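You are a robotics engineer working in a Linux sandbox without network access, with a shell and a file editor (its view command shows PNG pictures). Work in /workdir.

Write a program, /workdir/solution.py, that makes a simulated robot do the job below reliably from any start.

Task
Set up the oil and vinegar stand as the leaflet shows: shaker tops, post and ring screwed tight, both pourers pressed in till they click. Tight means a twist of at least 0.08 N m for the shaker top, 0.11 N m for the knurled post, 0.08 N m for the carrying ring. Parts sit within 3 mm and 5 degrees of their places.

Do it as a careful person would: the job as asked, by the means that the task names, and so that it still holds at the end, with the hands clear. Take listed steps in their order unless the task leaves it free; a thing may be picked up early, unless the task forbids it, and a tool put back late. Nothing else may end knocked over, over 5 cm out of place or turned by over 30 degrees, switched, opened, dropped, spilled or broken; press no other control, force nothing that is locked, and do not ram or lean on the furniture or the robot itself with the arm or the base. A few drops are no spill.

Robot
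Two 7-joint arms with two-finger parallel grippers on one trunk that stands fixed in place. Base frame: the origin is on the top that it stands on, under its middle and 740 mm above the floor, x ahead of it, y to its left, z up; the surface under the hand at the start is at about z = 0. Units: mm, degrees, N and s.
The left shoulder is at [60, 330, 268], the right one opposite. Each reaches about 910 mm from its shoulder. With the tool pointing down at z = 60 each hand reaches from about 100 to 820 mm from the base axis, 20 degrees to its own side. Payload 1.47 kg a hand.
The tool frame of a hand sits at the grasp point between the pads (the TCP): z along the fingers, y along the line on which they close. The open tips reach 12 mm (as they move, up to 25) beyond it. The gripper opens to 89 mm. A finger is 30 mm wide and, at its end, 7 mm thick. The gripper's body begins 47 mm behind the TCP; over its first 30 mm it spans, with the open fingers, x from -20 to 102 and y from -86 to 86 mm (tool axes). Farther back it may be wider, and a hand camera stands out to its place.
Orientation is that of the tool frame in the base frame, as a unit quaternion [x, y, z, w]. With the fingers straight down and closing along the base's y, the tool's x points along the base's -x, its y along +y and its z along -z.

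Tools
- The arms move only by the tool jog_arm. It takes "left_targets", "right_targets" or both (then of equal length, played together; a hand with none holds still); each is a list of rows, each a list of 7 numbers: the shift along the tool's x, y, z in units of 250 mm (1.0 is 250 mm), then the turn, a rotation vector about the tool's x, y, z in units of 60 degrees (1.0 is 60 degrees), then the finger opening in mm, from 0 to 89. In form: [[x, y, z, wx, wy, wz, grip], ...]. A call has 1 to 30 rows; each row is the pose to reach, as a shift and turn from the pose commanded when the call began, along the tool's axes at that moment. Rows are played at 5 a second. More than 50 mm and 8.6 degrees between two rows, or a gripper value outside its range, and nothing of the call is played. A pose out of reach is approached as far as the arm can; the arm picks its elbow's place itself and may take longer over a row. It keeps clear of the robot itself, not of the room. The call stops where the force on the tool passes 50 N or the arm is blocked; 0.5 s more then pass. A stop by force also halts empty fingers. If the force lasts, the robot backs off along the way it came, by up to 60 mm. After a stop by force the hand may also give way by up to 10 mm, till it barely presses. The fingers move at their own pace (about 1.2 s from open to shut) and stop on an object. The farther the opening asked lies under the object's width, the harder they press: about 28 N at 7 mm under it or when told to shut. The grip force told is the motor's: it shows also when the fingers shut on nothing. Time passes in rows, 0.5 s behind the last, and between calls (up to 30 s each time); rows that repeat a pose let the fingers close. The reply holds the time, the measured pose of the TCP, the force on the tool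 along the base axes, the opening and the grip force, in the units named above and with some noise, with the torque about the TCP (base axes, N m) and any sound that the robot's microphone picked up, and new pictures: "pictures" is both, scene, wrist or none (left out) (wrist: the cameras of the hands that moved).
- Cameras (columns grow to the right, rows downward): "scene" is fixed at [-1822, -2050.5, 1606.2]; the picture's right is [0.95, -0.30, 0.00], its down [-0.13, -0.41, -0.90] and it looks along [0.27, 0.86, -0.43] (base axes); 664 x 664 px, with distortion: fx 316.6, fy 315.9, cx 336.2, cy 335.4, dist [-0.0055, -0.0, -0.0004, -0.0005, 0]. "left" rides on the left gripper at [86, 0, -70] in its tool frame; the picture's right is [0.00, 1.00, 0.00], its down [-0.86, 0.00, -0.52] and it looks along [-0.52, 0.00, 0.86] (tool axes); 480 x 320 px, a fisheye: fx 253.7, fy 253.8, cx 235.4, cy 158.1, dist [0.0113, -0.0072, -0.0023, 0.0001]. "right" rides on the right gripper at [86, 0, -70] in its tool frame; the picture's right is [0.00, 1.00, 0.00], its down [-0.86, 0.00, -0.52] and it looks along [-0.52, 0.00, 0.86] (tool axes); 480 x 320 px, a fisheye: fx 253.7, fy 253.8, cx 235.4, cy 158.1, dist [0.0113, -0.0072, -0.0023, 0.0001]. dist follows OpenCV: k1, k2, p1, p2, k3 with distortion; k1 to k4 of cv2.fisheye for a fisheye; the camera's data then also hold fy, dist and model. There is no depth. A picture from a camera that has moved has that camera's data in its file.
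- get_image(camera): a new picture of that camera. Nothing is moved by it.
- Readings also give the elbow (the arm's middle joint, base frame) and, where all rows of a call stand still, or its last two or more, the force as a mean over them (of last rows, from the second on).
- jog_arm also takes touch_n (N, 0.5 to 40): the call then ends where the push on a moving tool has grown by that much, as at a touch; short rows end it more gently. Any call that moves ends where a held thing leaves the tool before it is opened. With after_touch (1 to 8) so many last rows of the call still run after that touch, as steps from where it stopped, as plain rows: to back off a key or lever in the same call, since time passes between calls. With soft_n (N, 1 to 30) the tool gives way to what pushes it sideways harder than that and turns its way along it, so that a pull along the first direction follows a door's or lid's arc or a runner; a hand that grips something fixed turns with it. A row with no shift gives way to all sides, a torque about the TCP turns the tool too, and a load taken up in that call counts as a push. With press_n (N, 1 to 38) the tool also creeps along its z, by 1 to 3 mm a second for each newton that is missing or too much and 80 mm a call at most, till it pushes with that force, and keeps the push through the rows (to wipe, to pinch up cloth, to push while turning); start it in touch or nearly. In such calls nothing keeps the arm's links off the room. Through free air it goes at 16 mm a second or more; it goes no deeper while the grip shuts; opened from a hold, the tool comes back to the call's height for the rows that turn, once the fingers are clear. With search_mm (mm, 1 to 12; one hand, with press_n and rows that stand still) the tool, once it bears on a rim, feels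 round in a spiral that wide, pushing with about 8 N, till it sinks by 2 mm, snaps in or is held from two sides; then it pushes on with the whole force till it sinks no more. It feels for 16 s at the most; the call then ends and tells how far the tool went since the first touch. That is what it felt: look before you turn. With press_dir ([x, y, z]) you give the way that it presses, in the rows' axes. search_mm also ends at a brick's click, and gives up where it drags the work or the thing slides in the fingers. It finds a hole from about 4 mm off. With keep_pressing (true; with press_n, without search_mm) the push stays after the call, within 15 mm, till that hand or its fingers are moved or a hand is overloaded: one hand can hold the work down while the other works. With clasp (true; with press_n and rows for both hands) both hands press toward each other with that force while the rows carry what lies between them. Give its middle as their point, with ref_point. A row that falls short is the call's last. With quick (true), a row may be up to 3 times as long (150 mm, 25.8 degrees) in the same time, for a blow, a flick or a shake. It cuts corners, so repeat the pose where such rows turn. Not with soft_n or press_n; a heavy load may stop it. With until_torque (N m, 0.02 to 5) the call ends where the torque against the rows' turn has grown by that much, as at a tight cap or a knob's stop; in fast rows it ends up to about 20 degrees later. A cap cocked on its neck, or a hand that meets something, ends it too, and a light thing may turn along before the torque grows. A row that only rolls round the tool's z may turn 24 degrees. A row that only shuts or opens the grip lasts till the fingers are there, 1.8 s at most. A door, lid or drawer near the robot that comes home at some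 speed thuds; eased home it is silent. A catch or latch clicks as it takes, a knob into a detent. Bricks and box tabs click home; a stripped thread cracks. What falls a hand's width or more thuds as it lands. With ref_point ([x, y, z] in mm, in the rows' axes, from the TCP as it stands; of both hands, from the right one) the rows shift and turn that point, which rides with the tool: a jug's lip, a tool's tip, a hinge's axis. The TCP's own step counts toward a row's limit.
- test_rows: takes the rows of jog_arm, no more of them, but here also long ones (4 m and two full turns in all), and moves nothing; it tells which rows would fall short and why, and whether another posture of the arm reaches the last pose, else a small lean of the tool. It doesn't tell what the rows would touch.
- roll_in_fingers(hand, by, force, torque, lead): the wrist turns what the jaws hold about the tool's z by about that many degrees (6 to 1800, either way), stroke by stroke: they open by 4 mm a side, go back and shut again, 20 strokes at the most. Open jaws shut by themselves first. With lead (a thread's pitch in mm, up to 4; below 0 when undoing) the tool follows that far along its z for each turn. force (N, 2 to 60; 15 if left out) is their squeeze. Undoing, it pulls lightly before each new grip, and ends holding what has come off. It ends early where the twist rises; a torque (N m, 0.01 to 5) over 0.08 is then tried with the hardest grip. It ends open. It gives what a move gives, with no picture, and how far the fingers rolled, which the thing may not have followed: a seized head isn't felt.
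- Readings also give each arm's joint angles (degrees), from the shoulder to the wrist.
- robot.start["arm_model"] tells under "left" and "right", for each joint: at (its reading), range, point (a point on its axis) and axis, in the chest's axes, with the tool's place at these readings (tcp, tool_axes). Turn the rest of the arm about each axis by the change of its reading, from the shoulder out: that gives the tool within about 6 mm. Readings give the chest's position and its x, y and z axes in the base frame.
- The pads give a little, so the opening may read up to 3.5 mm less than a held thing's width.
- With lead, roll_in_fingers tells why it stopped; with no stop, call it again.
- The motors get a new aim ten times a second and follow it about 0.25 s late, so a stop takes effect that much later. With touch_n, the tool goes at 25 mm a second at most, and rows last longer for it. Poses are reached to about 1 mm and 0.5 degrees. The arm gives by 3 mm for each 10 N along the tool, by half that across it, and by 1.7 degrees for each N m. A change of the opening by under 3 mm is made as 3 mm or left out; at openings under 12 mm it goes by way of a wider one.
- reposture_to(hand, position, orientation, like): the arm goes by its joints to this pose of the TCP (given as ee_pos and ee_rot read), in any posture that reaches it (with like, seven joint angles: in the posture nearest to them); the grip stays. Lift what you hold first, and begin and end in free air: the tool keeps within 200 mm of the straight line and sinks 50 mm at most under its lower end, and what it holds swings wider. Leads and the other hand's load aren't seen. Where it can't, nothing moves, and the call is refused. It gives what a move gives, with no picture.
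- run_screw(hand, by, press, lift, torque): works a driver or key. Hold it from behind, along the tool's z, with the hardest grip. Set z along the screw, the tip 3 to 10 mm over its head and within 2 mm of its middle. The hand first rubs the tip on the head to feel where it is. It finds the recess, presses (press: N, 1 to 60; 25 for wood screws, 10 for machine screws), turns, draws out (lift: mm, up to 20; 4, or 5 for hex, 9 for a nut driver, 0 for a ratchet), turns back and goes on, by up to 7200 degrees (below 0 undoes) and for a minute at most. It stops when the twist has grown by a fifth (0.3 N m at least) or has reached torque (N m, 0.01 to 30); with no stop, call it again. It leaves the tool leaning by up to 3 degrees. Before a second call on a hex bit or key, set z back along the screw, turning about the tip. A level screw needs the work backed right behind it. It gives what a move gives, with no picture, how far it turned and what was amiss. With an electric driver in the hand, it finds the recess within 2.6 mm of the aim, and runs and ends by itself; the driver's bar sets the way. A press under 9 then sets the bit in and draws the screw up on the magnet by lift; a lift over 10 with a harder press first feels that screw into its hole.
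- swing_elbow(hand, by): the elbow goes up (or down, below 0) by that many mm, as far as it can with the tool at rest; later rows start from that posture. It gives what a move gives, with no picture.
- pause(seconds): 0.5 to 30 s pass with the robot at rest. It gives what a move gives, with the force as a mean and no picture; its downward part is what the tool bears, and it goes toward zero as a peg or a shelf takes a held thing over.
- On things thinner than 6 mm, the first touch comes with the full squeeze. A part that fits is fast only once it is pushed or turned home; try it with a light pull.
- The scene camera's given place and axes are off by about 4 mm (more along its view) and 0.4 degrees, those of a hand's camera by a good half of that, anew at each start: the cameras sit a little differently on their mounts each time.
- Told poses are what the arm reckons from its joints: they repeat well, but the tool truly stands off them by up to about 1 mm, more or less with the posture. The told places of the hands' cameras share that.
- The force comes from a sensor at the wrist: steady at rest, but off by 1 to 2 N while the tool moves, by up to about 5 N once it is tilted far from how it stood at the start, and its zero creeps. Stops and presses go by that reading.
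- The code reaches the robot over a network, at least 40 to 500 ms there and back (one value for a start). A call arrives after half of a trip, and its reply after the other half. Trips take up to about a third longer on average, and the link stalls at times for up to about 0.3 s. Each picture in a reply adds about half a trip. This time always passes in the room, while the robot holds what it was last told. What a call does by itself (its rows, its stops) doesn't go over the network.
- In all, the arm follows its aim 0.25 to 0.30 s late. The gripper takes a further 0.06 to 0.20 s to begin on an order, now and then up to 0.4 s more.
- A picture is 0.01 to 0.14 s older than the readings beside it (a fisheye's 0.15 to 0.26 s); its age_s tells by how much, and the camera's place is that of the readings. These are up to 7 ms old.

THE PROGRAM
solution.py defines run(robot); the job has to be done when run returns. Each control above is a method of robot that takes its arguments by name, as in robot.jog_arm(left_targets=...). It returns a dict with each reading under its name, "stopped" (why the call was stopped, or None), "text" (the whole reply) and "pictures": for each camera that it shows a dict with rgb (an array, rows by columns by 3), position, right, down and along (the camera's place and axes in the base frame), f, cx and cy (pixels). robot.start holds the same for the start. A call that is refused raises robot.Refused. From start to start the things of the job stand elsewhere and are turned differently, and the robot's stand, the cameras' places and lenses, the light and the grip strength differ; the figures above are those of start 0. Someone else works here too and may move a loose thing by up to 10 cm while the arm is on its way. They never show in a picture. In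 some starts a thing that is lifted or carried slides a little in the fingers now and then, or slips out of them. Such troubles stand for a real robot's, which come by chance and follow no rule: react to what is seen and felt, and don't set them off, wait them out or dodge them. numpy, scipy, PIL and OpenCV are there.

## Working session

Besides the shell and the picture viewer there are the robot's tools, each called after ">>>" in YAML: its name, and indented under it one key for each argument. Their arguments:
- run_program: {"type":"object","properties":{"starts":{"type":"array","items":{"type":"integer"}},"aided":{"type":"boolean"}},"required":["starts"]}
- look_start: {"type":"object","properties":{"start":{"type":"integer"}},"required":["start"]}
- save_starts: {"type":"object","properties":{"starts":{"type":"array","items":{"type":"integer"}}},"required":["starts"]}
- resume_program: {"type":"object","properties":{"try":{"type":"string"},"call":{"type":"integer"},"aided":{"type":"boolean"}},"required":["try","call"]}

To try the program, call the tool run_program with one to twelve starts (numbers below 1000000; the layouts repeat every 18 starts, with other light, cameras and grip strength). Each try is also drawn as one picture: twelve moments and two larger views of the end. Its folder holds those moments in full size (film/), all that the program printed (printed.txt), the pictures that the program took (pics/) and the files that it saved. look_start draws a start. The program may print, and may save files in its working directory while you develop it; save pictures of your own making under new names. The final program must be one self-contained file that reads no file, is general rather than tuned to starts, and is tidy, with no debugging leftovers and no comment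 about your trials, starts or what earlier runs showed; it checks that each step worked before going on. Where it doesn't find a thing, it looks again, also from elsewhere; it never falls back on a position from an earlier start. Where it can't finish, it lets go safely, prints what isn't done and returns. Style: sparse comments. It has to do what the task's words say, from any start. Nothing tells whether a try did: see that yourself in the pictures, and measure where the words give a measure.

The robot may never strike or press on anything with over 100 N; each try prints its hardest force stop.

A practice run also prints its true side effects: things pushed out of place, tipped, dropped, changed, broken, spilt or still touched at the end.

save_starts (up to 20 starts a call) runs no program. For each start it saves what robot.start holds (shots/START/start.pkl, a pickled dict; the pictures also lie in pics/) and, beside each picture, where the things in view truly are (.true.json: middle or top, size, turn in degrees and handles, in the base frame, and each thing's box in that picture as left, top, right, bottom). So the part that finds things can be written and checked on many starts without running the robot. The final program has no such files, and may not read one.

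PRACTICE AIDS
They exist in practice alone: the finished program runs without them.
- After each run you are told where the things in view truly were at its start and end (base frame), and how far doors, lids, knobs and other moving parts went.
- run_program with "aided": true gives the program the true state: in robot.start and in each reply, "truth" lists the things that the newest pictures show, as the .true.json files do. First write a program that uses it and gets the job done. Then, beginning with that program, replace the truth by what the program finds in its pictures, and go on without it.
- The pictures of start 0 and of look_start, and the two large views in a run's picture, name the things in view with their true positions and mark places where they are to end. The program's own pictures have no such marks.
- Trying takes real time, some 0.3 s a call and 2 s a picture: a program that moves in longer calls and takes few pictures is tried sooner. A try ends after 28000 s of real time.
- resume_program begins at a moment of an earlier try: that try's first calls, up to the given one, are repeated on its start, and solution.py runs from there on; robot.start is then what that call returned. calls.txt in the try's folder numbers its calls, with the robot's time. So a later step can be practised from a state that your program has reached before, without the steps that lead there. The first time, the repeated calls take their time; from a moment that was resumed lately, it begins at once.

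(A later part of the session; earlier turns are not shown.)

```bash
cd /workdir && cat src/j_job.py
```

```text
# ---------------------------------------------------------------- the job

TIGHT, RUN_IN, PUTS, PATIENCE = .2, 24, 3, 3600
# Places to try round a seat: along the camera's line of sight, where the picture tells least, and across it.
DABS = sorted(((u, v, 0) for u in np.arange(-4.5, 5, 1.5) for v in np.arange(-3, 4, 1.5) if u * u + 2 * v * v < 21),
              key=lambda dab: dab[0] ** 2 + 2 * dab[1] ** 2)


class Job:
    def __init__(self, robot):
        self.cell = Cell(robot)
        self.sight = Sight(self.cell)
        plinth = self.plinth = Thing('plinth', PLINTH)
        shakers = [Shaker('salt shaker', plinth, at(*SQUARE_SEATS[0], 20)),
                   Shaker('pepper shaker', plinth, at(*SQUARE_SEATS[1], 20), BLACK)]
        bottles = [Bottle('oil bottle', plinth, at(*ROUND_SEATS[0], 20), GREEN),
                   Bottle('vinegar bottle', plinth, at(*ROUND_SEATS[1], 20), RED)]
        post = Post('knurled post', plinth, at(*STUD, 20))
        self.parts = [*shakers, *(Top('shaker top', shaker, at(z=48)) for shaker in shakers),
                      post, Ring('carrying ring', post, at(z=130)),
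                      *bottles, *(Pourer('pourer', bottle, at(z=100)) for bottle in bottles)]
        self.cell.things = [plinth, Leaflet('leaflet', Leaflet.solids), Block('block', Block.solids),
                            *sorted(self.parts, key=lambda part: -np.prod(part.high - part.low))]
        self.stops, self.puts = None, 0

    def seats(self, part):
        pose = part.base.pose @ part.seat @ at(z=part.travel)
        pose[:3, :3] = self.plinth.pose[:3, :3]
        return pose @ rot_z(part.spins)

    def is_seated(self, part):
        off, slack = inv(self.seats(part)[0]) @ part.pose, 2 if part.home or part.turned > 200 else 1
        return (length(off[:2, 3]) < 2.8 * slack and -part.travel - 6 < off[2, 3] < 2.8 * slack
                and angle_between(off[:3, 2], UP) < 4 * slack)

    def check_stand(self, view):
        plinth = self.plinth
        if plinth.pose is None:
            raise Trouble('the stand was moved')
        plinth.pose = at(z=-plinth.pose[2, 3]) @ plinth.pose
        if self.sight.refit(plinth, view, [3, 3, .3, 0, 0, 2]) < SEEN:
            raise self.sight.lose(plinth)

    def plan_grasp(self, part):
        """A grasp on the part or its loose twin, and the places to set it down at if that grasp cannot fit it."""
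        cell, seats = self.cell, self.seats(part)
        for detour in False, True:
            for twin in (each for each in self.parts if each.name == part.name and each.host is None):
                part.trade_places(twin)
                plan, stops = cell.plan_detour(part, seats) if detour else (cell.plan_pick(part, seats), None)
                if plan:
                    return plan, stops
                part.trade_places(twin)
        try:
            self.drag_out(part)
        finally:
            self.sight.lose(part)
        raise Trouble(f'no way to take hold of the {part.name} where it lay')

    def drag_out(self, part):
        (cost, arm, pose, joints, *_), shift = self.cell.plan_drag(part)
        if np.isinf(cost):
            return
        part.handled = True
        arm.set_grip(0)
        self.cell.take_turn(arm, joints)
        if any(arm.straight(each, step=4, touch_n=4)['stopped'] for each in (pose, at(z=-15) @ pose)):
            arm.straight(shift @ arm.aim, step=2, press_n=4, press_dir=(-arm.aim[2, :3]).tolist())
        arm.straight(arm.aim @ at(z=-HOVER), step=10)

    def grip_on(self, arm, part, hold):
        arm.set_grip(0)
        if abs(arm.width - hold.width) > 3.5:
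            raise self.sight.lose(part)

    def pick(self, part, plan):
        cell, sight, arm, hold = self.cell, self.sight, plan.arm, plan.hold
        held, before = inv(part.pose) @ plan.pose, part.middle
        arm.set_grip(plan.opening)
        cell.take_turn(arm, plan.joints)
        view = sight.look(arm)
        if len(cell.found()) < len(cell.things):
            return
        for thing in cell.things:
            if thing is not part and thing.host is None and thing.distance(before) < 80:
                sight.refit(thing, view, [2, 2, 0, 0, 0, 2])
        if isinstance(part, Top) and (part.handled or part.pose[2, 2] < .9) and sight.turn_over(part, view):
            return
        upright, cornered = abs(part.pose[2, 2]) > .9, isinstance(part, Shaker)
        restarts = frame(before) @ rot_z([0, 30, -30] if upright and cornered else [0]) @ frame(-before)
        if not sight.refit(part, view, [4, 4, 0, 0, 0, 6 * (cornered or not upright)], restarts=restarts) > SEEN:
            raise sight.lose(part)
        pose = part.pose @ held
        if length(part.middle - before) > 12 or length(turn_of(inv(plan.pose) @ pose)) > 15:
            return
        if np.isinf(cell.rate(arm, pose[None], pose[None] @ at(z=-HOVER), plan.opening)[1][0]):
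            return
        part.handled = True
        arm.straight(pose @ at(z=-HOVER + 15))
        if arm.straight(pose, step=5, touch_n=7)['stopped']:
            raise sight.lose(part)
        self.grip_on(arm, part, hold)
        part.taken, part.turned, part.home = part.pose, 0, False
        arm.take_on(part, hold, inv(held))
        arm.straight(at(z=RISE) @ arm.aim, step=5)

    def hand_over(self, giver):
        """Passes a shaker top that was taken by its rim to the other hand, which so gets it by the crown."""
        cell, top, taker = self.cell, giver.load, self.cell.other(giver)
        yaw = np.degrees(np.arctan2(giver.grasp[0, 1], giver.grasp[0, 0]))
        crosswise = at(z=8 + tip_reach(giver.width)) @ pointing_down([yaw - 90, yaw + 90])
        offering, facing, held = cell.plan_meeting(giver, crosswise)
        taker.set_grip(60)
        cell.take_turn(giver, offering)
        cell.travel(taker, facing)
        try:
            taker.straight(top.pose @ held @ at(z=-25))
            if not taker.straight(top.pose @ held, step=4, touch_n=5)['stopped']:
                taker.set_grip(0)
            if abs(taker.width - giver.held_width) > 3.5:
                raise Trouble('the shaker top did not change hands')
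            giver.load, top.taken, self.puts = None, at(), 0
            taker.take_on(top, top.holds[0], inv(held))
        finally:
            free = cell.other(top.host)
            free.set_grip(60)
            free.straight(free.aim @ at(z=-AWAY))

    def bring_over(self, arm, seats):
        """Brings the part in the hand over one of the seats. Returns that seat's number and a picture from there."""
        part = arm.load
        part.local = arm.grasp
        plan = self.cell.plan_place(arm, part, seats, inv(part.local), arm.hold)
        if np.isinf(plan.cost):
            self.puts = PUTS
            raise Trouble(f'the {part.name} cannot be put down with this grasp')
        chosen = length((seats - plan.pose @ part.local).reshape(-1, 16)).argmin()
        self.cell.take_turn(arm, plan.joints)
        view = self.sight.look(arm)
        pads, sideways = arm.pose @ at(z=tip_reach(arm.width) - arm.hold.depth), np.cross(arm.pose[:3, 1], UP)
        slides = [frame(aside * sideways - down * UP) for aside in (-8, 0, 8) for down in (3, 11)]
        support = self.sight.refit(part, view, [1.6 - abs(arm.pose[2, 2]), .3, 2, .3, 3, .5], pads, slides, [5, .3, 5, .3, 6, .5])
        if support < SEEN - .1 and self.puts <= PUTS:
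            self.puts = PUTS
            raise Trouble(f'the {part.name} does not sit in the hand as meant')
        return chosen, view

    def lower(self, arm, seat, entry, beyond=8):
        """Lowers the part till it touches, slowly from the height entry above the seat on.
        Returns how high it stands then, if it has not slid down in the fingers."""
        target = seat @ inv(arm.load.local)
        if length((arm.aim - target)[:2, 3]) > .1:
            arm.straight(at(z=entry + 12) @ target, step=10)
        if not arm.straight(at(z=entry + 5) @ target, step=4, touch_n=7)['stopped']:
            lag = (arm.aim - arm.pose)[:3, 3] * [1, 1, 0]
            if not arm.straight(at(*lag - beyond * UP) @ target, step=1.5, touch_n=5)['stopped']:
                raise Trouble(f'the {arm.load.name} met no seat')
        return (arm.pose @ arm.grasp - seat)[2, 3]

    def dab_in(self, arm, seat, eye):
        """Dabs the part down round its seat till one dab proves clearly lower than the rim, then round that one."""
        overlap, toward = arm.load.overlap, seat[:3, 3] - eye
        shifts = at(*(rot_z(np.degrees(np.arctan2(toward[1], toward[0])))[:3, :3] @ np.transpose(DABS)))
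        slid = max(0, (arm.pose @ arm.grasp - arm.load.pose)[2, 3])
        spots, tried, heights, entered = list(shifts @ seat), [], [], False
        while spots:
            tried.append(spots.pop(0))
            heights.append(self.lower(arm, tried[-1], overlap))
            if not entered and min(heights) < np.clip(max(heights), overlap, overlap + slid + 2) - .45 * overlap:
                entered, spots = True, list(shifts[:9] @ tried[np.argmin(heights)])
            if entered and heights[-1] < min(heights) + 1:
                return
            arm.straight(at(z=overlap + 3) @ arm.aim, step=10)
        raise Trouble(f'the {arm.load.name} does not go in')

    def let_go(self, arm, host, pose):
        part, arm.load = arm.load, None
        part.host = host
        part.pose = pose
        arm.set_grip(arm.held_width + 10)
        arm.straight(arm.aim @ at(z=-HOVER))

    def put(self, arm):
        part, base = arm.load, arm.load.base
        chosen, view = self.bring_over(arm, self.seats(part))
        self.check_stand(view)
        if base is not self.plinth and not self.sight.refit(base, view, [.7, .7, 0, 0, 0, 1.5], restarts=()) > SEEN:
            raise Trouble(f'the {base.name} is not seen in its place') if self.puts < PUTS else self.sight.lose(base)
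        seat = self.seats(part)[chosen]
        self.dab_in(arm, seat, view.eye)
        if (part.pose - seat)[2, 3] > 2.3:
            arm.jog(arm.aim[None], hold=4, press_n=9, press_dir=(-arm.aim[2, :3]).tolist())
        self.let_go(arm, base, seat)
        self.check_seated(arm, part)

    def check_seated(self, arm, part):
        view, meant = self.sight.look(arm), part.local
        self.check_stand(view)
        if self.sight.refit(part, view, [.7, .7, 2, 1, 1, 2], part.pose, restarts=()) < SEEN or not self.is_seated(part):
            raise self.sight.lose(part)
        part.local = meant

    def reach_down(self, part, opening):
        """Brings a hand just above the seated part. Returns the arm, the grip pose, its roll and all the free rolls."""
        hold, ring = part.finish, isinstance(part, Ring)
        from_above = hold.spot @ pointing_down(0) @ at(z=hold.depth - tip_reach(hold.width))
        arm, rolls, joints = self.cell.plan_strokes(part.pose @ from_above, opening, 180 if ring else 48)
        first = np.abs(rolls - 180 * round(rolls.mean() / 180)).argmin() if ring else 0 if part.turns else len(rolls) // 2
        arm.set_grip(opening)
        self.cell.take_turn(arm, joints[first])
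        view, place = self.sight.look(arm), part.local[:3, 3]
        self.check_stand(view)
        support = self.sight.refit(part, view, [1.2, 1.2, 0, 0, 0, 3 * ring], restarts=())
        bare_neck = isinstance(part, Top) and support < CLEAR and not shows_holes(view, part.pose @ at(z=16))
        if support < SEEN or bare_neck:
            raise self.sight.lose(part)
        grip = part.pose @ from_above
        part.local[:3, 3] = place
        arm.straight(grip @ rot_z(rolls[first]) @ at(z=-45))
        if arm.straight(grip @ rot_z(rolls[first]), step=5, touch_n=7)['stopped']:
            raise Trouble(f'the hand met something at the {part.name}')
        return arm, grip, rolls[first], rolls

    def press(self, part):
        """Presses on the collar with the finger tips, shut on the spout, till it clicks."""
        arm = self.reach_down(part, part.finish.width + 6)[0]
        start, zero, arm.heard = arm.aim, arm.read('wrist_force'), ''
        arm.straight(start @ at(z=3))
        self.grip_on(arm, part, part.finish)
        for depth in np.arange(4, 40, 1.5):
            arm.straight(start @ at(z=depth))
            force = arm.read('wrist_force') - zero
            if 'snap' in arm.heard or force[2] > 41:
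                break
            start = at(*.15 * force[:2]) @ start
        if 'snap' in arm.heard:
            part.local, part.home = part.local @ at(z=-part.travel), True
        arm.straight(arm.pose, step=5)
        arm.set_grip(30)
        arm.straight(arm.aim @ at(z=-HOVER), step=10)
        self.check_seated(arm, part)
        if not part.home:
            raise Trouble('the pourer does not click')

    def screw(self, part):
        ring, total = isinstance(part, Ring), 360 * part.turns
        opening, before = 56 if ring else part.finish.width + 12, part.turned
        arm, grip, roll, rolls = self.reach_down(part, opening)
        if ring and not part.turned:
            roll = self.square_up(arm, part, grip, roll, rolls)
        for _ in range(30):
            zero, idle = arm.read('wrist_force'), arm.read('wrist_torque')[2]
            self.grip_on(arm, part, part.finish)
            grip = at(*.1 * (arm.read('wrist_force') - zero)[:2]) @ grip
            span = rolls[-1] - roll
            fast = np.clip(total - 60 - part.turned, 0, span)
            angles = np.r_[np.linspace(0, fast, int(fast / 22) + 2), np.linspace(fast, span, int((span - fast) / 4) + 2)]
            angles = np.unique(angles)[1:]
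            sunk = (np.minimum(part.turned + angles, total) - min(part.turned, total)) * part.travel / total
            reply = arm.follow(grip @ rot_z(roll + angles) @ at(z=sunk), until_torque=TIGHT)
            tight = reply['stopped'] or arm.read('wrist_torque')[2] - idle > .8 * TIGHT
            done = (turn_of(inv(grip @ rot_z(roll)) @ arm.pose)[2] + 10) % 360 - 10
            sunk = np.interp(done, angles, sunk)
            part.turned += done
            part.local = part.local @ rot_z(-done) @ at(z=-sunk)
            grip = grip @ at(z=sunk)
            arm.set_grip(opening)
            if tight or part.turned > total + 400:
                break
            roll = arm.roll(grip, roll + done, rolls[0] + (roll + done - rolls[0]) % 180 * ring)
        # A stop that comes too soon counts only if a new grip meets it again.
        part.home = bool(tight) and (part.turned > total - 100 or before > max(total / 2, part.turned - 30))
        arm.straight(arm.aim @ at(z=-HOVER))
        if not tight:
            raise self.sight.lose(part)
        self.check_seated(arm, part)
        if not part.home:
            raise Trouble(f'the {part.name} is not yet tight')

    def square_up(self, arm, ring, grip, roll, rolls):
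        """The ring ends a little past whole turns from where its thread takes, and the thread takes anew only after a
        forward turn. So the ring is eased up and turned forward into line with the stand. Returns the hand's roll."""
        in_line = roll + (turn_of(inv(self.plinth.pose) @ ring.pose)[2] - 3) % 180 + np.array([-180, 0, 180])
        in_line = in_line[(in_line >= rolls[0] + RUN_IN) & (in_line < rolls[-1])]
        if not len(in_line):
            return roll
        goal, raised = in_line[np.abs(in_line - roll).argmin()], grip @ at(z=-3.4)
        arm.set_grip(0)
        # A thread that has taken is freed only under the pull; turning it back otherwise would loosen the post.
        for back in range(0, 12, 2):
            arm.straight(raised @ rot_z(roll - back), step=.35)
            if (arm.aim - arm.pose)[2, 3] < 2:
                arm.roll(raised, arm.roll(raised, roll - back, goal - RUN_IN), goal)
                break
        else:
            goal = roll
        arm.straight(grip @ rot_z(goal) @ at(z=.4), step=.7)
        ring.local = ring.local @ rot_z(roll - goal)
        return goal

    def set_down(self, arm):
        part, stop = arm.load, self.stops[self.bring_over(arm, self.stops)[0]]
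        if self.puts <= PUTS:
            part.local = arm.grasp
        self.lower(arm, stop, 0, 25)
        self.let_go(arm, None, stop)
        if self.puts > PUTS:
            self.sight.lose(part)

    def advance(self, part):
        """Does the next thing that the part needs."""
        cell = self.cell
        self.sight.search()
        if isinstance(part.host, Arm):
            self.puts += 1
            if self.puts > PUTS:
                self.stops = cell.resting_places(part.host)
            if self.stops is not None:
                self.set_down(part.host)
            elif part.host.hold is Top.by_rim:
                self.hand_over(part.host)
            else:
                self.put(part.host)
        elif part.host is None and self.is_seated(part):
            part.ride_on(part.base)
            part.local[:3] = (part.seat @ at(z=part.travel * (not part.turned)) @ rot_z(turn_of(part.local)[2]))[:3]
        elif part.host is None:
            (plan, self.stops), self.puts = self.plan_grasp(part), 0
            self.pick(part, plan)
        elif not part.done:
            self.screw(part) if part.turns else self.press(part)

    def inspect(self):
        """Looks over the finished stand; a part that two pictures miss is given up. Tells whether all is there."""
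        sight, misses = self.sight, dict.fromkeys(self.parts, 0)
        sight.search()
        sight.prior, sight.seen = around(self.plinth.middle, 90), 0 * sight.seen
        for _ in range(4):
            view = sight.look_round()
            self.check_stand(view)
            for part in list(misses):
                support = sight.refit(part, view, [.3, .3, .3, 0, 0, 0], restarts=())
                misses[part] += support < SEEN - .1
                if support >= SEEN - .1:
                    del misses[part]
            if not misses:
                return True
        if max(misses.values()) > 1:
            raise sight.lose(max(misses, key=misses.get))
        return False

    def back_off(self, arm):
        arm.call('pause', seconds=1)
        if arm.lost_load():
            self.sight.lose(arm.load)
            arm.load = None
        if arm.load is None and arm.read('finger_force') > 5:
            arm.set_grip(arm.width + 12)
        if self.cell.gaps(arm, arm.joints[None], arm.width, arm.load_balls())[0] < 15 or arm.pose[2, 3] < 150:
            arm.straight(at(z=RISE) @ arm.aim if arm.load else arm.aim @ at(z=-40))

    def fold_arms(self):
        for arm in self.cell.arms:
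            arm.straight(at(z=max(0, 340 - arm.aim[2, 3])) @ arm.aim, step=40)
        self.cell.floor = 265
        for arm in self.cell.arms:
            self.cell.travel(arm, FOLDED)
            self.sight.study(self.sight.look(arm))

    def attempt(self, action, *arguments):
        try:
            return action(*arguments)
        except Trouble as trouble:
            print(trouble)
            self.cell.doubt += 2
            for arm in self.cell.arms if action != self.back_off else ():
                self.attempt(self.back_off, arm)

    def run(self):
        cell, tries = self.cell, Counter()
        self.attempt(self.fold_arms)
        while cell.readings['clock'] < PATIENCE:
            part = next((part for part in [arm.load for arm in cell.arms] + self.parts if part and not part.done), None)
            cell.doubt *= part in tries
            tries[part] += 1
            if tries[part] > (40 if part else 3) or not part and self.attempt(self.inspect):
                break
            if part:
                self.attempt(self.advance, part)
        for arm in cell.arms:
            if arm.load:
                self.stops, self.puts, cell.floor = cell.resting_places(arm), PUTS + 1, 0
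                any(self.attempt(self.set_down, arm) for _ in range(4) if arm.load)
            self.attempt(cell.travel, arm, arm.parked)
        undone = [part.name for part in self.parts if not part.done]
        print('Not done: ' + ', '.join(undone) if undone else 'The stand is set up.')


def run(robot):
    Job(robot).run()
```

```bash
cd /workdir && cat src/e_parts.py src/g_find.py
```

```text
# ---------------------------------------------------------------- the things of the job

# A part is gripped at spot, where it is width wide, with the finger tips depth beyond that point.
# Pitch 0 is a hand that comes down the spot's z axis; one that comes from the side sits higher by shift.
Hold = namedtuple('Hold', 'spot width depth shift pitches')
FROM_ABOVE = (0, 15, -15, 30, -30, 45, 60, 75, 90, 105)
ANY_WAY = (0, 30, -30, 45, -45, 60, -60, 75, -75, 90, -90, 105, -105, 120, -120, 135, -135, 150, -150, 180)
ASPECTS = unit(RNG.normal(size=(300, 3)))


class Part(Thing):
    """A part with z along its axis and a seat on its base. The first hold serves to fit it, the others only to move
    it, and finish to drive it home. It enters its seat by overlap and then goes home by travel.
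    Its guises are the turns about its axis in which it looks different; turned end for end about its waist,
    it looks most alike."""
    rolls = spins = np.arange(0, 360, 15)
    turns = travel = turned = 0
    spills = perches = home = False
    finish, taken, guises = None, None, [0]

    def __init__(self, name, base, seat, colour=WHITE):
        super().__init__(name, [[*solid[:8], colour if colour == BLACK else solid[8] or colour] for solid in self.solids])
        self.base, self.seat, self.end_for_end = base, seat, at(z=2 * self.waist) @ rot_y(180)

    @property
    def done(self):
        return self.host is self.base and (self.home or not self.finish)

    @cached_property
    def outlines(self):
        """For each of the aspects, points on the edges that show from there, and the edges' directions."""
        alone, outlines = Thing(self.name, self.solids, at()), []
        for eye in alone.middle + 320 * ASPECTS:
            edges = self.edges(eye, 2)
            edges = edges[~alone.hides(edges[:, :3], eye)]
            outlines.append(edges[np.linspace(0, len(edges) - 1, 36, dtype=int), :6])
        return np.array(outlines)

    def trade_places(self, twin):
        self.local, twin.local, self.handled, twin.handled = twin.local, self.local, twin.handled, self.handled


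class Shaker(Part):
    solids = [square(17.05, .9, 45.9), drum(12.2, 45.9, 57), drum(9.6, 56, 57, HOLE)]
    holds = [Hold(at(z=37), 34, 9, 0, FROM_ABOVE), Hold(at(z=25), 34, 9, 0, ANY_WAY)]
    rolls = spins = np.arange(0, 360, 90)
    rests = [at(), at(z=17) @ rot_y(90)]
    overlap, spills, perches, sharpness, waist = 16, True, True, .5, 23.5


class Top(Part):
    solids = [drum(15.9, -.3, 14.4), drum(12, 14.4, 17, UNSEEN), drum(13.8, -.3, .7, HOLE)]
    holds = [Hold(at(z=9), 32.8, 5, 14, FROM_ABOVE), Hold(at(z=8), 32.8, 4.5, 0, ANY_WAY)]
    by_rim = Hold(rot_y(180), 32.8, 6, 0, (0,))
    rests = [at(), at(z=16.5) @ rot_y(91), at(z=17) @ rot_y(180)]
    overlap, turns, travel, sheen, waist, finish = 5, 1.5, 3.5, 5, 8.5, holds[0]

    def spread_skin(self, shares):
        ring = round_about(16, 6.28)
        return np.vstack([r * ring + z * UP for r, z in ((10, 1), (15, 6), (15, 10), (10, 16))]), np.full(64, WHITE)


class Post(Part):
    solids = [drum(9.7, 0, 14.8, BRASS), drum(5.8, 14.8, 106, BRASS), drum(9.8, 106, 128.6, BRASS),
              drum(3.2, 128.6, 139.5, BRASS), drum(4.8, 0, 1, HOLE)]
    holds = [Hold(at(z=118), 20, 9, 0, FROM_ABOVE),
             *(Hold(at(z=z), width, 7, 0, ANY_WAY) for z, width in ((118, 20), (75, 12), (45, 12), (8, 20)))]
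    rests = [at(z=5), at(z=9) @ rot_y(89.4)]
    overlap, turns, travel, sharpness, waist, finish = 7.5, 3, 4, .58, 65, holds[0]


class Ring(Part):
    solids, hoop = [drum(8.7, 0, 13.5, BRASS), drum(5, 13.5, 18, UNSEEN)], (16.8, 3.15, 36)
    holds = [Hold(at(z=36), 40.7, 6, -5, (98, 90, 82, 105)), Hold(at(z=7), 17.6, 7, 0, ANY_WAY),
             Hold(frame([0, 0, 28], [-8, 0, 0]) @ rot_y(90), 57, 6, 0, (90, -90, 75, -75, 105, -105))]
    rolls, guises = np.array([90, 270]), range(0, 180, 15)
    rests = [at(z=10.6) @ rot_y(98) @ rot_z(90)]
    overlap, turns, travel, sharpness, waist, finish = 6, 3, 4, .52, 36, Hold(at(z=36), 6.5, 4, 0, ())


class Bottle(Part):
    solids = [*cones([(22.45, 0), (22.35, 70), (20.8, 81), (16.1, 89), (10.7, 95), (10.8, 116)]), drum(8.6, 115, 116, HOLE)]
    holds = [Hold(at(z=106), 22, 8, 6, FROM_ABOVE), Hold(at(z=55), 45.5, 12, 0, ANY_WAY)]
    rests = [at(), at(z=23) @ rot_y(90)]
    overlap, spills, perches, sharpness, waist = 20, True, True, .4, 50


class Pourer(Part):
    solids = [*cones([(5.9, 0), (8.1, 17.4)], WOOD), drum(10.9, 17.4, 28.5), *cones([(3.8, 28.5), (1.7, 62)])]
    holds = [Hold(at(z=23), 21.6, 8, 11, (90, 82, 98, 75, 105)), Hold(at(z=23), 21.6, 8, 0, ANY_WAY)]
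    rests = [at(z=11) @ rot_y(90)]
    overlap, travel, perches, sharpness, waist = 15, 1, True, .67, 23
    finish = Hold(at(z=28.5), 7.6, -4, 0, ())


class Leaflet(Thing):
    """A folded sheet that stands like a tent behind the stand; z runs up its front."""
    solids = [slab(-210, 210, 0, 1, 0, 305), slab(-209, 209, 2, 100, 0, 290, UNSEEN), slab(-220, 220, 0, 1, -13, -12, TABLE),
              *(slab(x, x + 1, 0, 1, 5, 45, TABLE) for x in (-221, 220))]
    rests = [frame([0, -95, 0], [-29.5, 0, 0])]
    sharpness, front = .72, 110


class Block(Thing):
    solids, sharpness = [slab(-100, 100, -28, 28, 0, 20, WOOD)], .7


SQUARE_SEATS = [(-45.5, -36.2), (45.5, -36.2)]
ROUND_SEATS = [(-58.2, 30), (58.2, 30)]
STUD = (0, 12)
PLINTH = [slab(-100, 100, -70, 70, 17.8, 18.8), slab(-99, 99, -69, 69, 0, 17, UNSEEN),
          drum(3.5, 19, 31.5, BRASS, *STUD),
          *(square(20.2, 19, 36.2, BRASS, *xy) for xy in SQUARE_SEATS),
          *(drum(26.5, 19, 40.2, BRASS, *xy) for xy in ROUND_SEATS)]
MAST = [drum(52, 0, 45), drum(38, 45, 92), slab(-105, 72, -25, 25, 90, 110),
        *(slab(-60 - z / 4, 42 - z / 4.5, -20, 20, z, z + 130) for z in range(110, 900, 130))]


# ---------------------------------------------------------------- finding things

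# Lightness, yellowness and redness of each material, counted from the table's, and how much they vary.
TONES = np.float32([[1 / 3, 1 / 3, 1 / 3], [.5, .5, -1], [.65, -1.35, .7]])
MATERIALS = [([40, 27, 0], [45, 9, 5]), ([-145, 11, 3], [38, 11, 6]), ([-90, 67, -44], [42, 28, 20]),
             ([-115, 46, 41], [42, 20, 20]), ([-20, 108, -36], [55, 30, 14]), ([-10, 83, -3], [45, 20, 8])]
COMPASS = round_about(12, 2 * np.pi)[:, :2]


def density(tones, mean, spread):
    spread = np.float32(spread)
    return np.prod((1 + ((tones - np.float32(mean)) / spread) ** 2 / 6) ** -3.5 / spread, -1)


class Evidence:
    """For each pixel of a view and each material: 0.5 if it shows there, -0.5 if not, 0 if known things leave it open."""

    def __init__(self, view, things):
        self.view, self.rays, self.doubtful, self.searched = view, np.float32(view.rays()), [], set()
        self.maps = np.zeros(self.rays.shape[:2] + (TABLE + 1,), np.float32)
        ground = view.eye - self.rays * view.eye[2] / np.minimum(self.rays[..., 2:], -.01)
        blocked = view.covered(view.blockers, 3) | ~view.inside(view.pixels(), 1)
        table = (length(ground - [330, 0, 0]) < 420) & (ground[..., 0] > 30) & ~blocked & ~view.covered(things)
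        if table.sum() < 1500:
            return
        tones = view.image @ TONES.T
        light, yellow, _ = np.median(tones[table], 0)
        tones -= np.median(tones[table & (tones[..., 1] <= yellow) & (tones[..., 0] > light - 60)], 0)
        weight = np.exp(-length(tones / np.float32([50, 9, 7])) ** 2)
        sums = cv2.GaussianBlur(np.dstack([tones * weight[..., None], weight]), (0, 0), 12)
        local = tones - np.minimum(sums[..., :3] / (sums[..., 3:] + .02), np.float32([70, 9, 9]))
        bare, shaded, scuffed = (density(local, [0, 0, 0], [10, 4, 3]), density(local, [-35, 0, 0], [25, 5, 4]),
                                 density(local, [5, 25, 0], [10, 18, 4]))
        odds = np.dstack([density(tones, *material) for material in MATERIALS] + [4 * bare + shaded + .15 * scuffed])
        self.maps[~blocked] = (odds / (odds.sum(-1, keepdims=True) + 1e-8) - .5)[~blocked]
        self.doubtful = [thing for thing in things if self.bare_share(thing) > .35]
        for thing in things:
            self.explain(thing)

    def bare_share(self, thing):
        """How much of the thing lies where the picture shows the table."""
        points, matt = thing.posed_skin(thing.pose)
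        return np.mean(self.lookup(self.view.project(points[matt & (thing.skin_kinds != TABLE)]), TABLE) > .2)

    def explain(self, thing):
        """A known thing may hide anything. Other materials than its own count only before the plinth and the block."""
        for kind in np.unique(thing.hull[:, 8]).astype(int):
            unexplained = np.arange(TABLE + 1) != kind
            unexplained[[RED, WOOD, TABLE]] &= kind != WOOD, kind != BRASS, False
            pixels = self.view.covered([thing], 2, kind)
            self.maps[pixels] = self.maps[pixels].clip(0) * unexplained * (not isinstance(thing, (Leaflet, Part)))

    def lookup(self, uv, kinds):
        u, v = np.moveaxis(np.rint(uv).astype(int), -1, 0)
        return self.maps[v.clip(0, self.maps.shape[0] - 1), u.clip(0, self.maps.shape[1] - 1), kinds]

    def likeness(self, thing, poses):
        """From 0 to 1: whether the thing's materials show where the poses put them, with table round about."""
        points, matt = thing.posed_skin(poses)
        shown = self.lookup(self.view.project(points), thing.skin_kinds)
        groups = thing.skin_kinds[:, None] == np.unique(thing.skin_kinds)
        shares = (matt * (shown + .5) * (shown != 0)) @ groups / (matt * np.where(shown == 0, .3, 1) @ groups)
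        shares = np.sort(shares)[:, -2:]  # further materials may well be hidden
        uv = self.view.project(apply(poses, thing.shell[:, np.r_[0:16:2, 32:48:2]].reshape(-1, 3)))
        margin = 3 + 400 / length(poses[:, None, None, :3, 3] - self.view.eye)
        around = np.take_along_axis(uv, (uv @ COMPASS.T).argmax(1)[..., None], 1) + margin * COMPASS
        return shares.prod(1) ** (1 / shares.shape[1]) * np.sqrt(.5 + self.lookup(around, TABLE).mean(1))

    def guesses(self, thing, rests, n):
        """Poses at rest that put some point of the thing on a pixel of its material."""
        beside = cv2.GaussianBlur(self.maps[..., TABLE] + .5, (0, 0), 5) ** 2 * (self.rays[..., 2] < -.3)
        points = RNG.integers(len(thing.skin), size=n)
        pixels = np.zeros(n, int)
        for kind in np.unique(thing.skin_kinds):
            weight = np.cumsum(self.maps[..., kind].clip(0) * beside, dtype=float)
            these = thing.skin_kinds[points] == kind
            pixels[these] = np.searchsorted(weight, RNG.random(these.sum()) * weight[-1])
        poses = rot_z(RNG.uniform(0, 360, n)) @ rests[RNG.integers(len(rests), size=n)]
        rays, offsets = self.rays.reshape(-1, 3)[pixels], apply(poses, thing.skin[points, None])[:, 0]
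        poses[:, :3, 3] += self.view.eye + rays * (offsets[:, 2:] - self.view.eye[2]) / rays[:, 2:] - offsets
        return poses[thing.skin_kinds[points] != TABLE]


def shaken(thing, pose, n=20):
    """Poses round this one, half of them turned end for end."""
    middle = apply(pose, (thing.low + thing.high)[None] / 2)[0]
    moves = frame(middle + RNG.normal(0, 6, (n, 3)), RNG.normal(0, 12, (n, 3))) @ rot_z(180 * np.arange(n)) @ frame(-middle)
    return moves @ pose @ rot_z(RNG.normal(0, 20, n))


def distinct(points, apart, keep, together):
    """The numbers of the first points, with so many at most close together while there are others."""
    crowded = np.tril(cdist(points, points) < apart, -1).sum(1)
    return np.argsort(crowded // together, kind='stable')[:keep]


def candidates(thing, source, evidence, rest, possible, ground=None):
    """Distinct poses of the thing that suit the source picture, each moved to where it suits all the evidence best.
    With a ground they may lean and lie on what stands there."""
    middle, size, rests = (thing.low + thing.high) / 2, length(thing.high - thing.low), rest[None]
    if ground:
        rests = frame(turn=RNG.normal(0, 15, (300, 3))) @ rest
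        rests = at(z=RNG.uniform(0, 22, 300) - apply(rests, thing.skin)[..., 2].min(1)) @ rests
    poses = source.guesses(thing, rests, 16000)
    poses = ground.settle(thing, poses) if ground else poses
    poses = poses[possible(apply(poses, thing.skin[::4]))][:3000]
    scores = source.likeness(thing, poses)
    if not (scores > .1).any():
        return []
    for share, keep, tries in ((1, 40, 25), (.6, 20, 40), (.3, 8, 60), (.15, 4, 80), (.08, 4, 80)):
        poses = poses[np.argsort(-scores)[:300]]
        places = apply(poses, middle[None])
        order = distinct(places[:, 0], size / 3, keep, keep // 5 + 1)
        poses, places, keep = poses[order], places[order], len(order)
        shifts, turns = RNG.normal(size=(2, keep, tries, 3)) * share
        shifts *= (size / 12 + 3) * (1 - UP)
        turns *= 1500 / (size + 20) * (1 if ground else UP)
        turns[..., 2] += 90 * RNG.integers(4, size=(keep, tries)) * (RNG.random((keep, tries)) < .2)
        shifts[:, 0] = turns[:, 0] = 0
        trials = frame(places + shifts, turns * UP) @ frame(turn=turns * (1 - UP)) @ frame(-places) @ poses[:, None]
        trials = ground.settle(thing, trials) if ground else trials
        totals = sum(each.likeness(thing, trials.reshape(-1, 4, 4)) for each in evidence).reshape(keep, tries)
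        totals *= possible(apply(trials, thing.skin[::4]))
        poses, scores = trials[np.arange(keep), totals.argmax(1)], totals.max(1)
    return poses[np.argsort(-scores)]


def shows_holes(view, face):
    """Whether a shaker top's ring of six holes shows near the middle of this plane."""
    middles = np.mgrid[-5:5.1:.5, -5:5.1:.5, 0:1].reshape(3, -1).T
    shades = view.sample(view.image, view.project(apply(face, middles[:, None] + 5 * round_about(24, 6.28)))).mean(-1)
    waves = np.abs(np.fft.rfft(shades, norm='forward'))
    return np.max(waves[:, 6] - 2 * waves[:, [3, 4, 5, 7, 8]].mean(1)) > 1.5


def strange_edges(view, things):
    """The picture's edges that belong to none of the things: strength and doubled direction, as complex numbers."""
    down, right = np.gradient(view.image, axis=(0, 1))
    doubled = np.sum((down - 1j * right) ** 2, -1)
    steep = np.sqrt(np.abs(doubled)) + 1e-3
    crests, known = (steep - gaussian_filter(steep, 1.5)).clip(0), np.uint8(view.covered(view.blockers, 3))
    for thing in things:
        edges = view.visible_edges(thing, things)
        dashes = view.project(apply(thing.pose, edges[:, None, :3] + edges[:, None, 3:6] * [[-3], [3]]))
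        cv2.polylines(known, list(np.int32(dashes + .5)), False, 1, 2)
    return doubled / steep ** 2 * crests / (crests + 2) * (known == 0) * view.inside(view.pixels())


def outline_likeness(part, poses, view, strange):
    """How well the part's outline meets the strange edges. Matches that all run one way count little."""
    edges = part.outlines[((apply(inv(poses), view.eye[None])[:, 0] - part.waist * UP) @ ASPECTS.T).argmax(1)]
    uv, ahead = view.project(apply(poses, np.stack([edges[..., :3], edges[..., :3] + edges[..., 3:]])))
    doubled, (u, v) = (unit(ahead - uv) @ [1, -1j]) ** 2, np.moveaxis(np.rint(uv).astype(int), -1, 0)
    met = (strange[v.clip(0, strange.shape[0] - 1), u.clip(0, strange.shape[1] - 1)] * doubled).real
    return met.mean(1) - .7 * np.abs(np.mean(met * doubled, 1))


def tumbled(part, seat, places, views, things, ground, n=50000):
    """Distinct poses in which the part may perch on its seat, or lie any way up on the things near the places,
    judged by its outline alone."""
    middle, size = (part.low + part.high) / 2, length(part.high - part.low)
    strange = {view: strange_edges(view, things) for view in views}
    turns = Rotation.from_quat(RNG.normal(size=(n, 4))).as_rotvec(degrees=True)
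    poses = frame(RNG.choice(places, n) + RNG.normal(0, 40, (n, 3)), turns) @ frame(-middle)
    poses = at(z=RNG.uniform(0, 45, n) - apply(poses, part.skin)[..., 2].min(1)) @ poses
    if part.perches:
        shifts, turns = RNG.normal(size=(2, n // 10, 3))
        poses[::10] = frame(seat + part.overlap * UP + 6 * shifts, 12 * turns) @ rot_z(RNG.uniform(0, 360, n // 10))
    for blur, keep, tries in ((3, 800, 15), (2, 300, 25), (1.5, 80, 50), (1, 20, 100), (.8, 6, 1)):
        points = apply(poses, part.skin[::4])
        depths = ground.depth(points)
        over, buried = depths + points[..., 2] > 1, (depths > 1) & (points[..., 2] < 18)
        poses = poses[over.any(1) & ~buried.any(1) & (np.mean(depths > 2, 1) < .3)]
        scores = sum(outline_likeness(part, poses, view, gaussian_filter(strange[view], blur)) for view in views)
        poses = poses[np.argsort(-scores)[:2000]]
        middles = apply(poses, middle[None])
        order = distinct(np.c_[middles[:, 0], 20 * poses[:, :3, 2]], size / 5, keep, keep // 20 + 1)
        shifts, turns = RNG.normal(size=(2, len(order), tries, 3)) * blur * (np.arange(tries) > 0)[:, None]
        poses = frame(middles[order] + shifts, turns * 160 / size) @ frame(-middles[order]) @ poses[order, None]
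        poses = poses.reshape(-1, 4, 4)
    return poses
```

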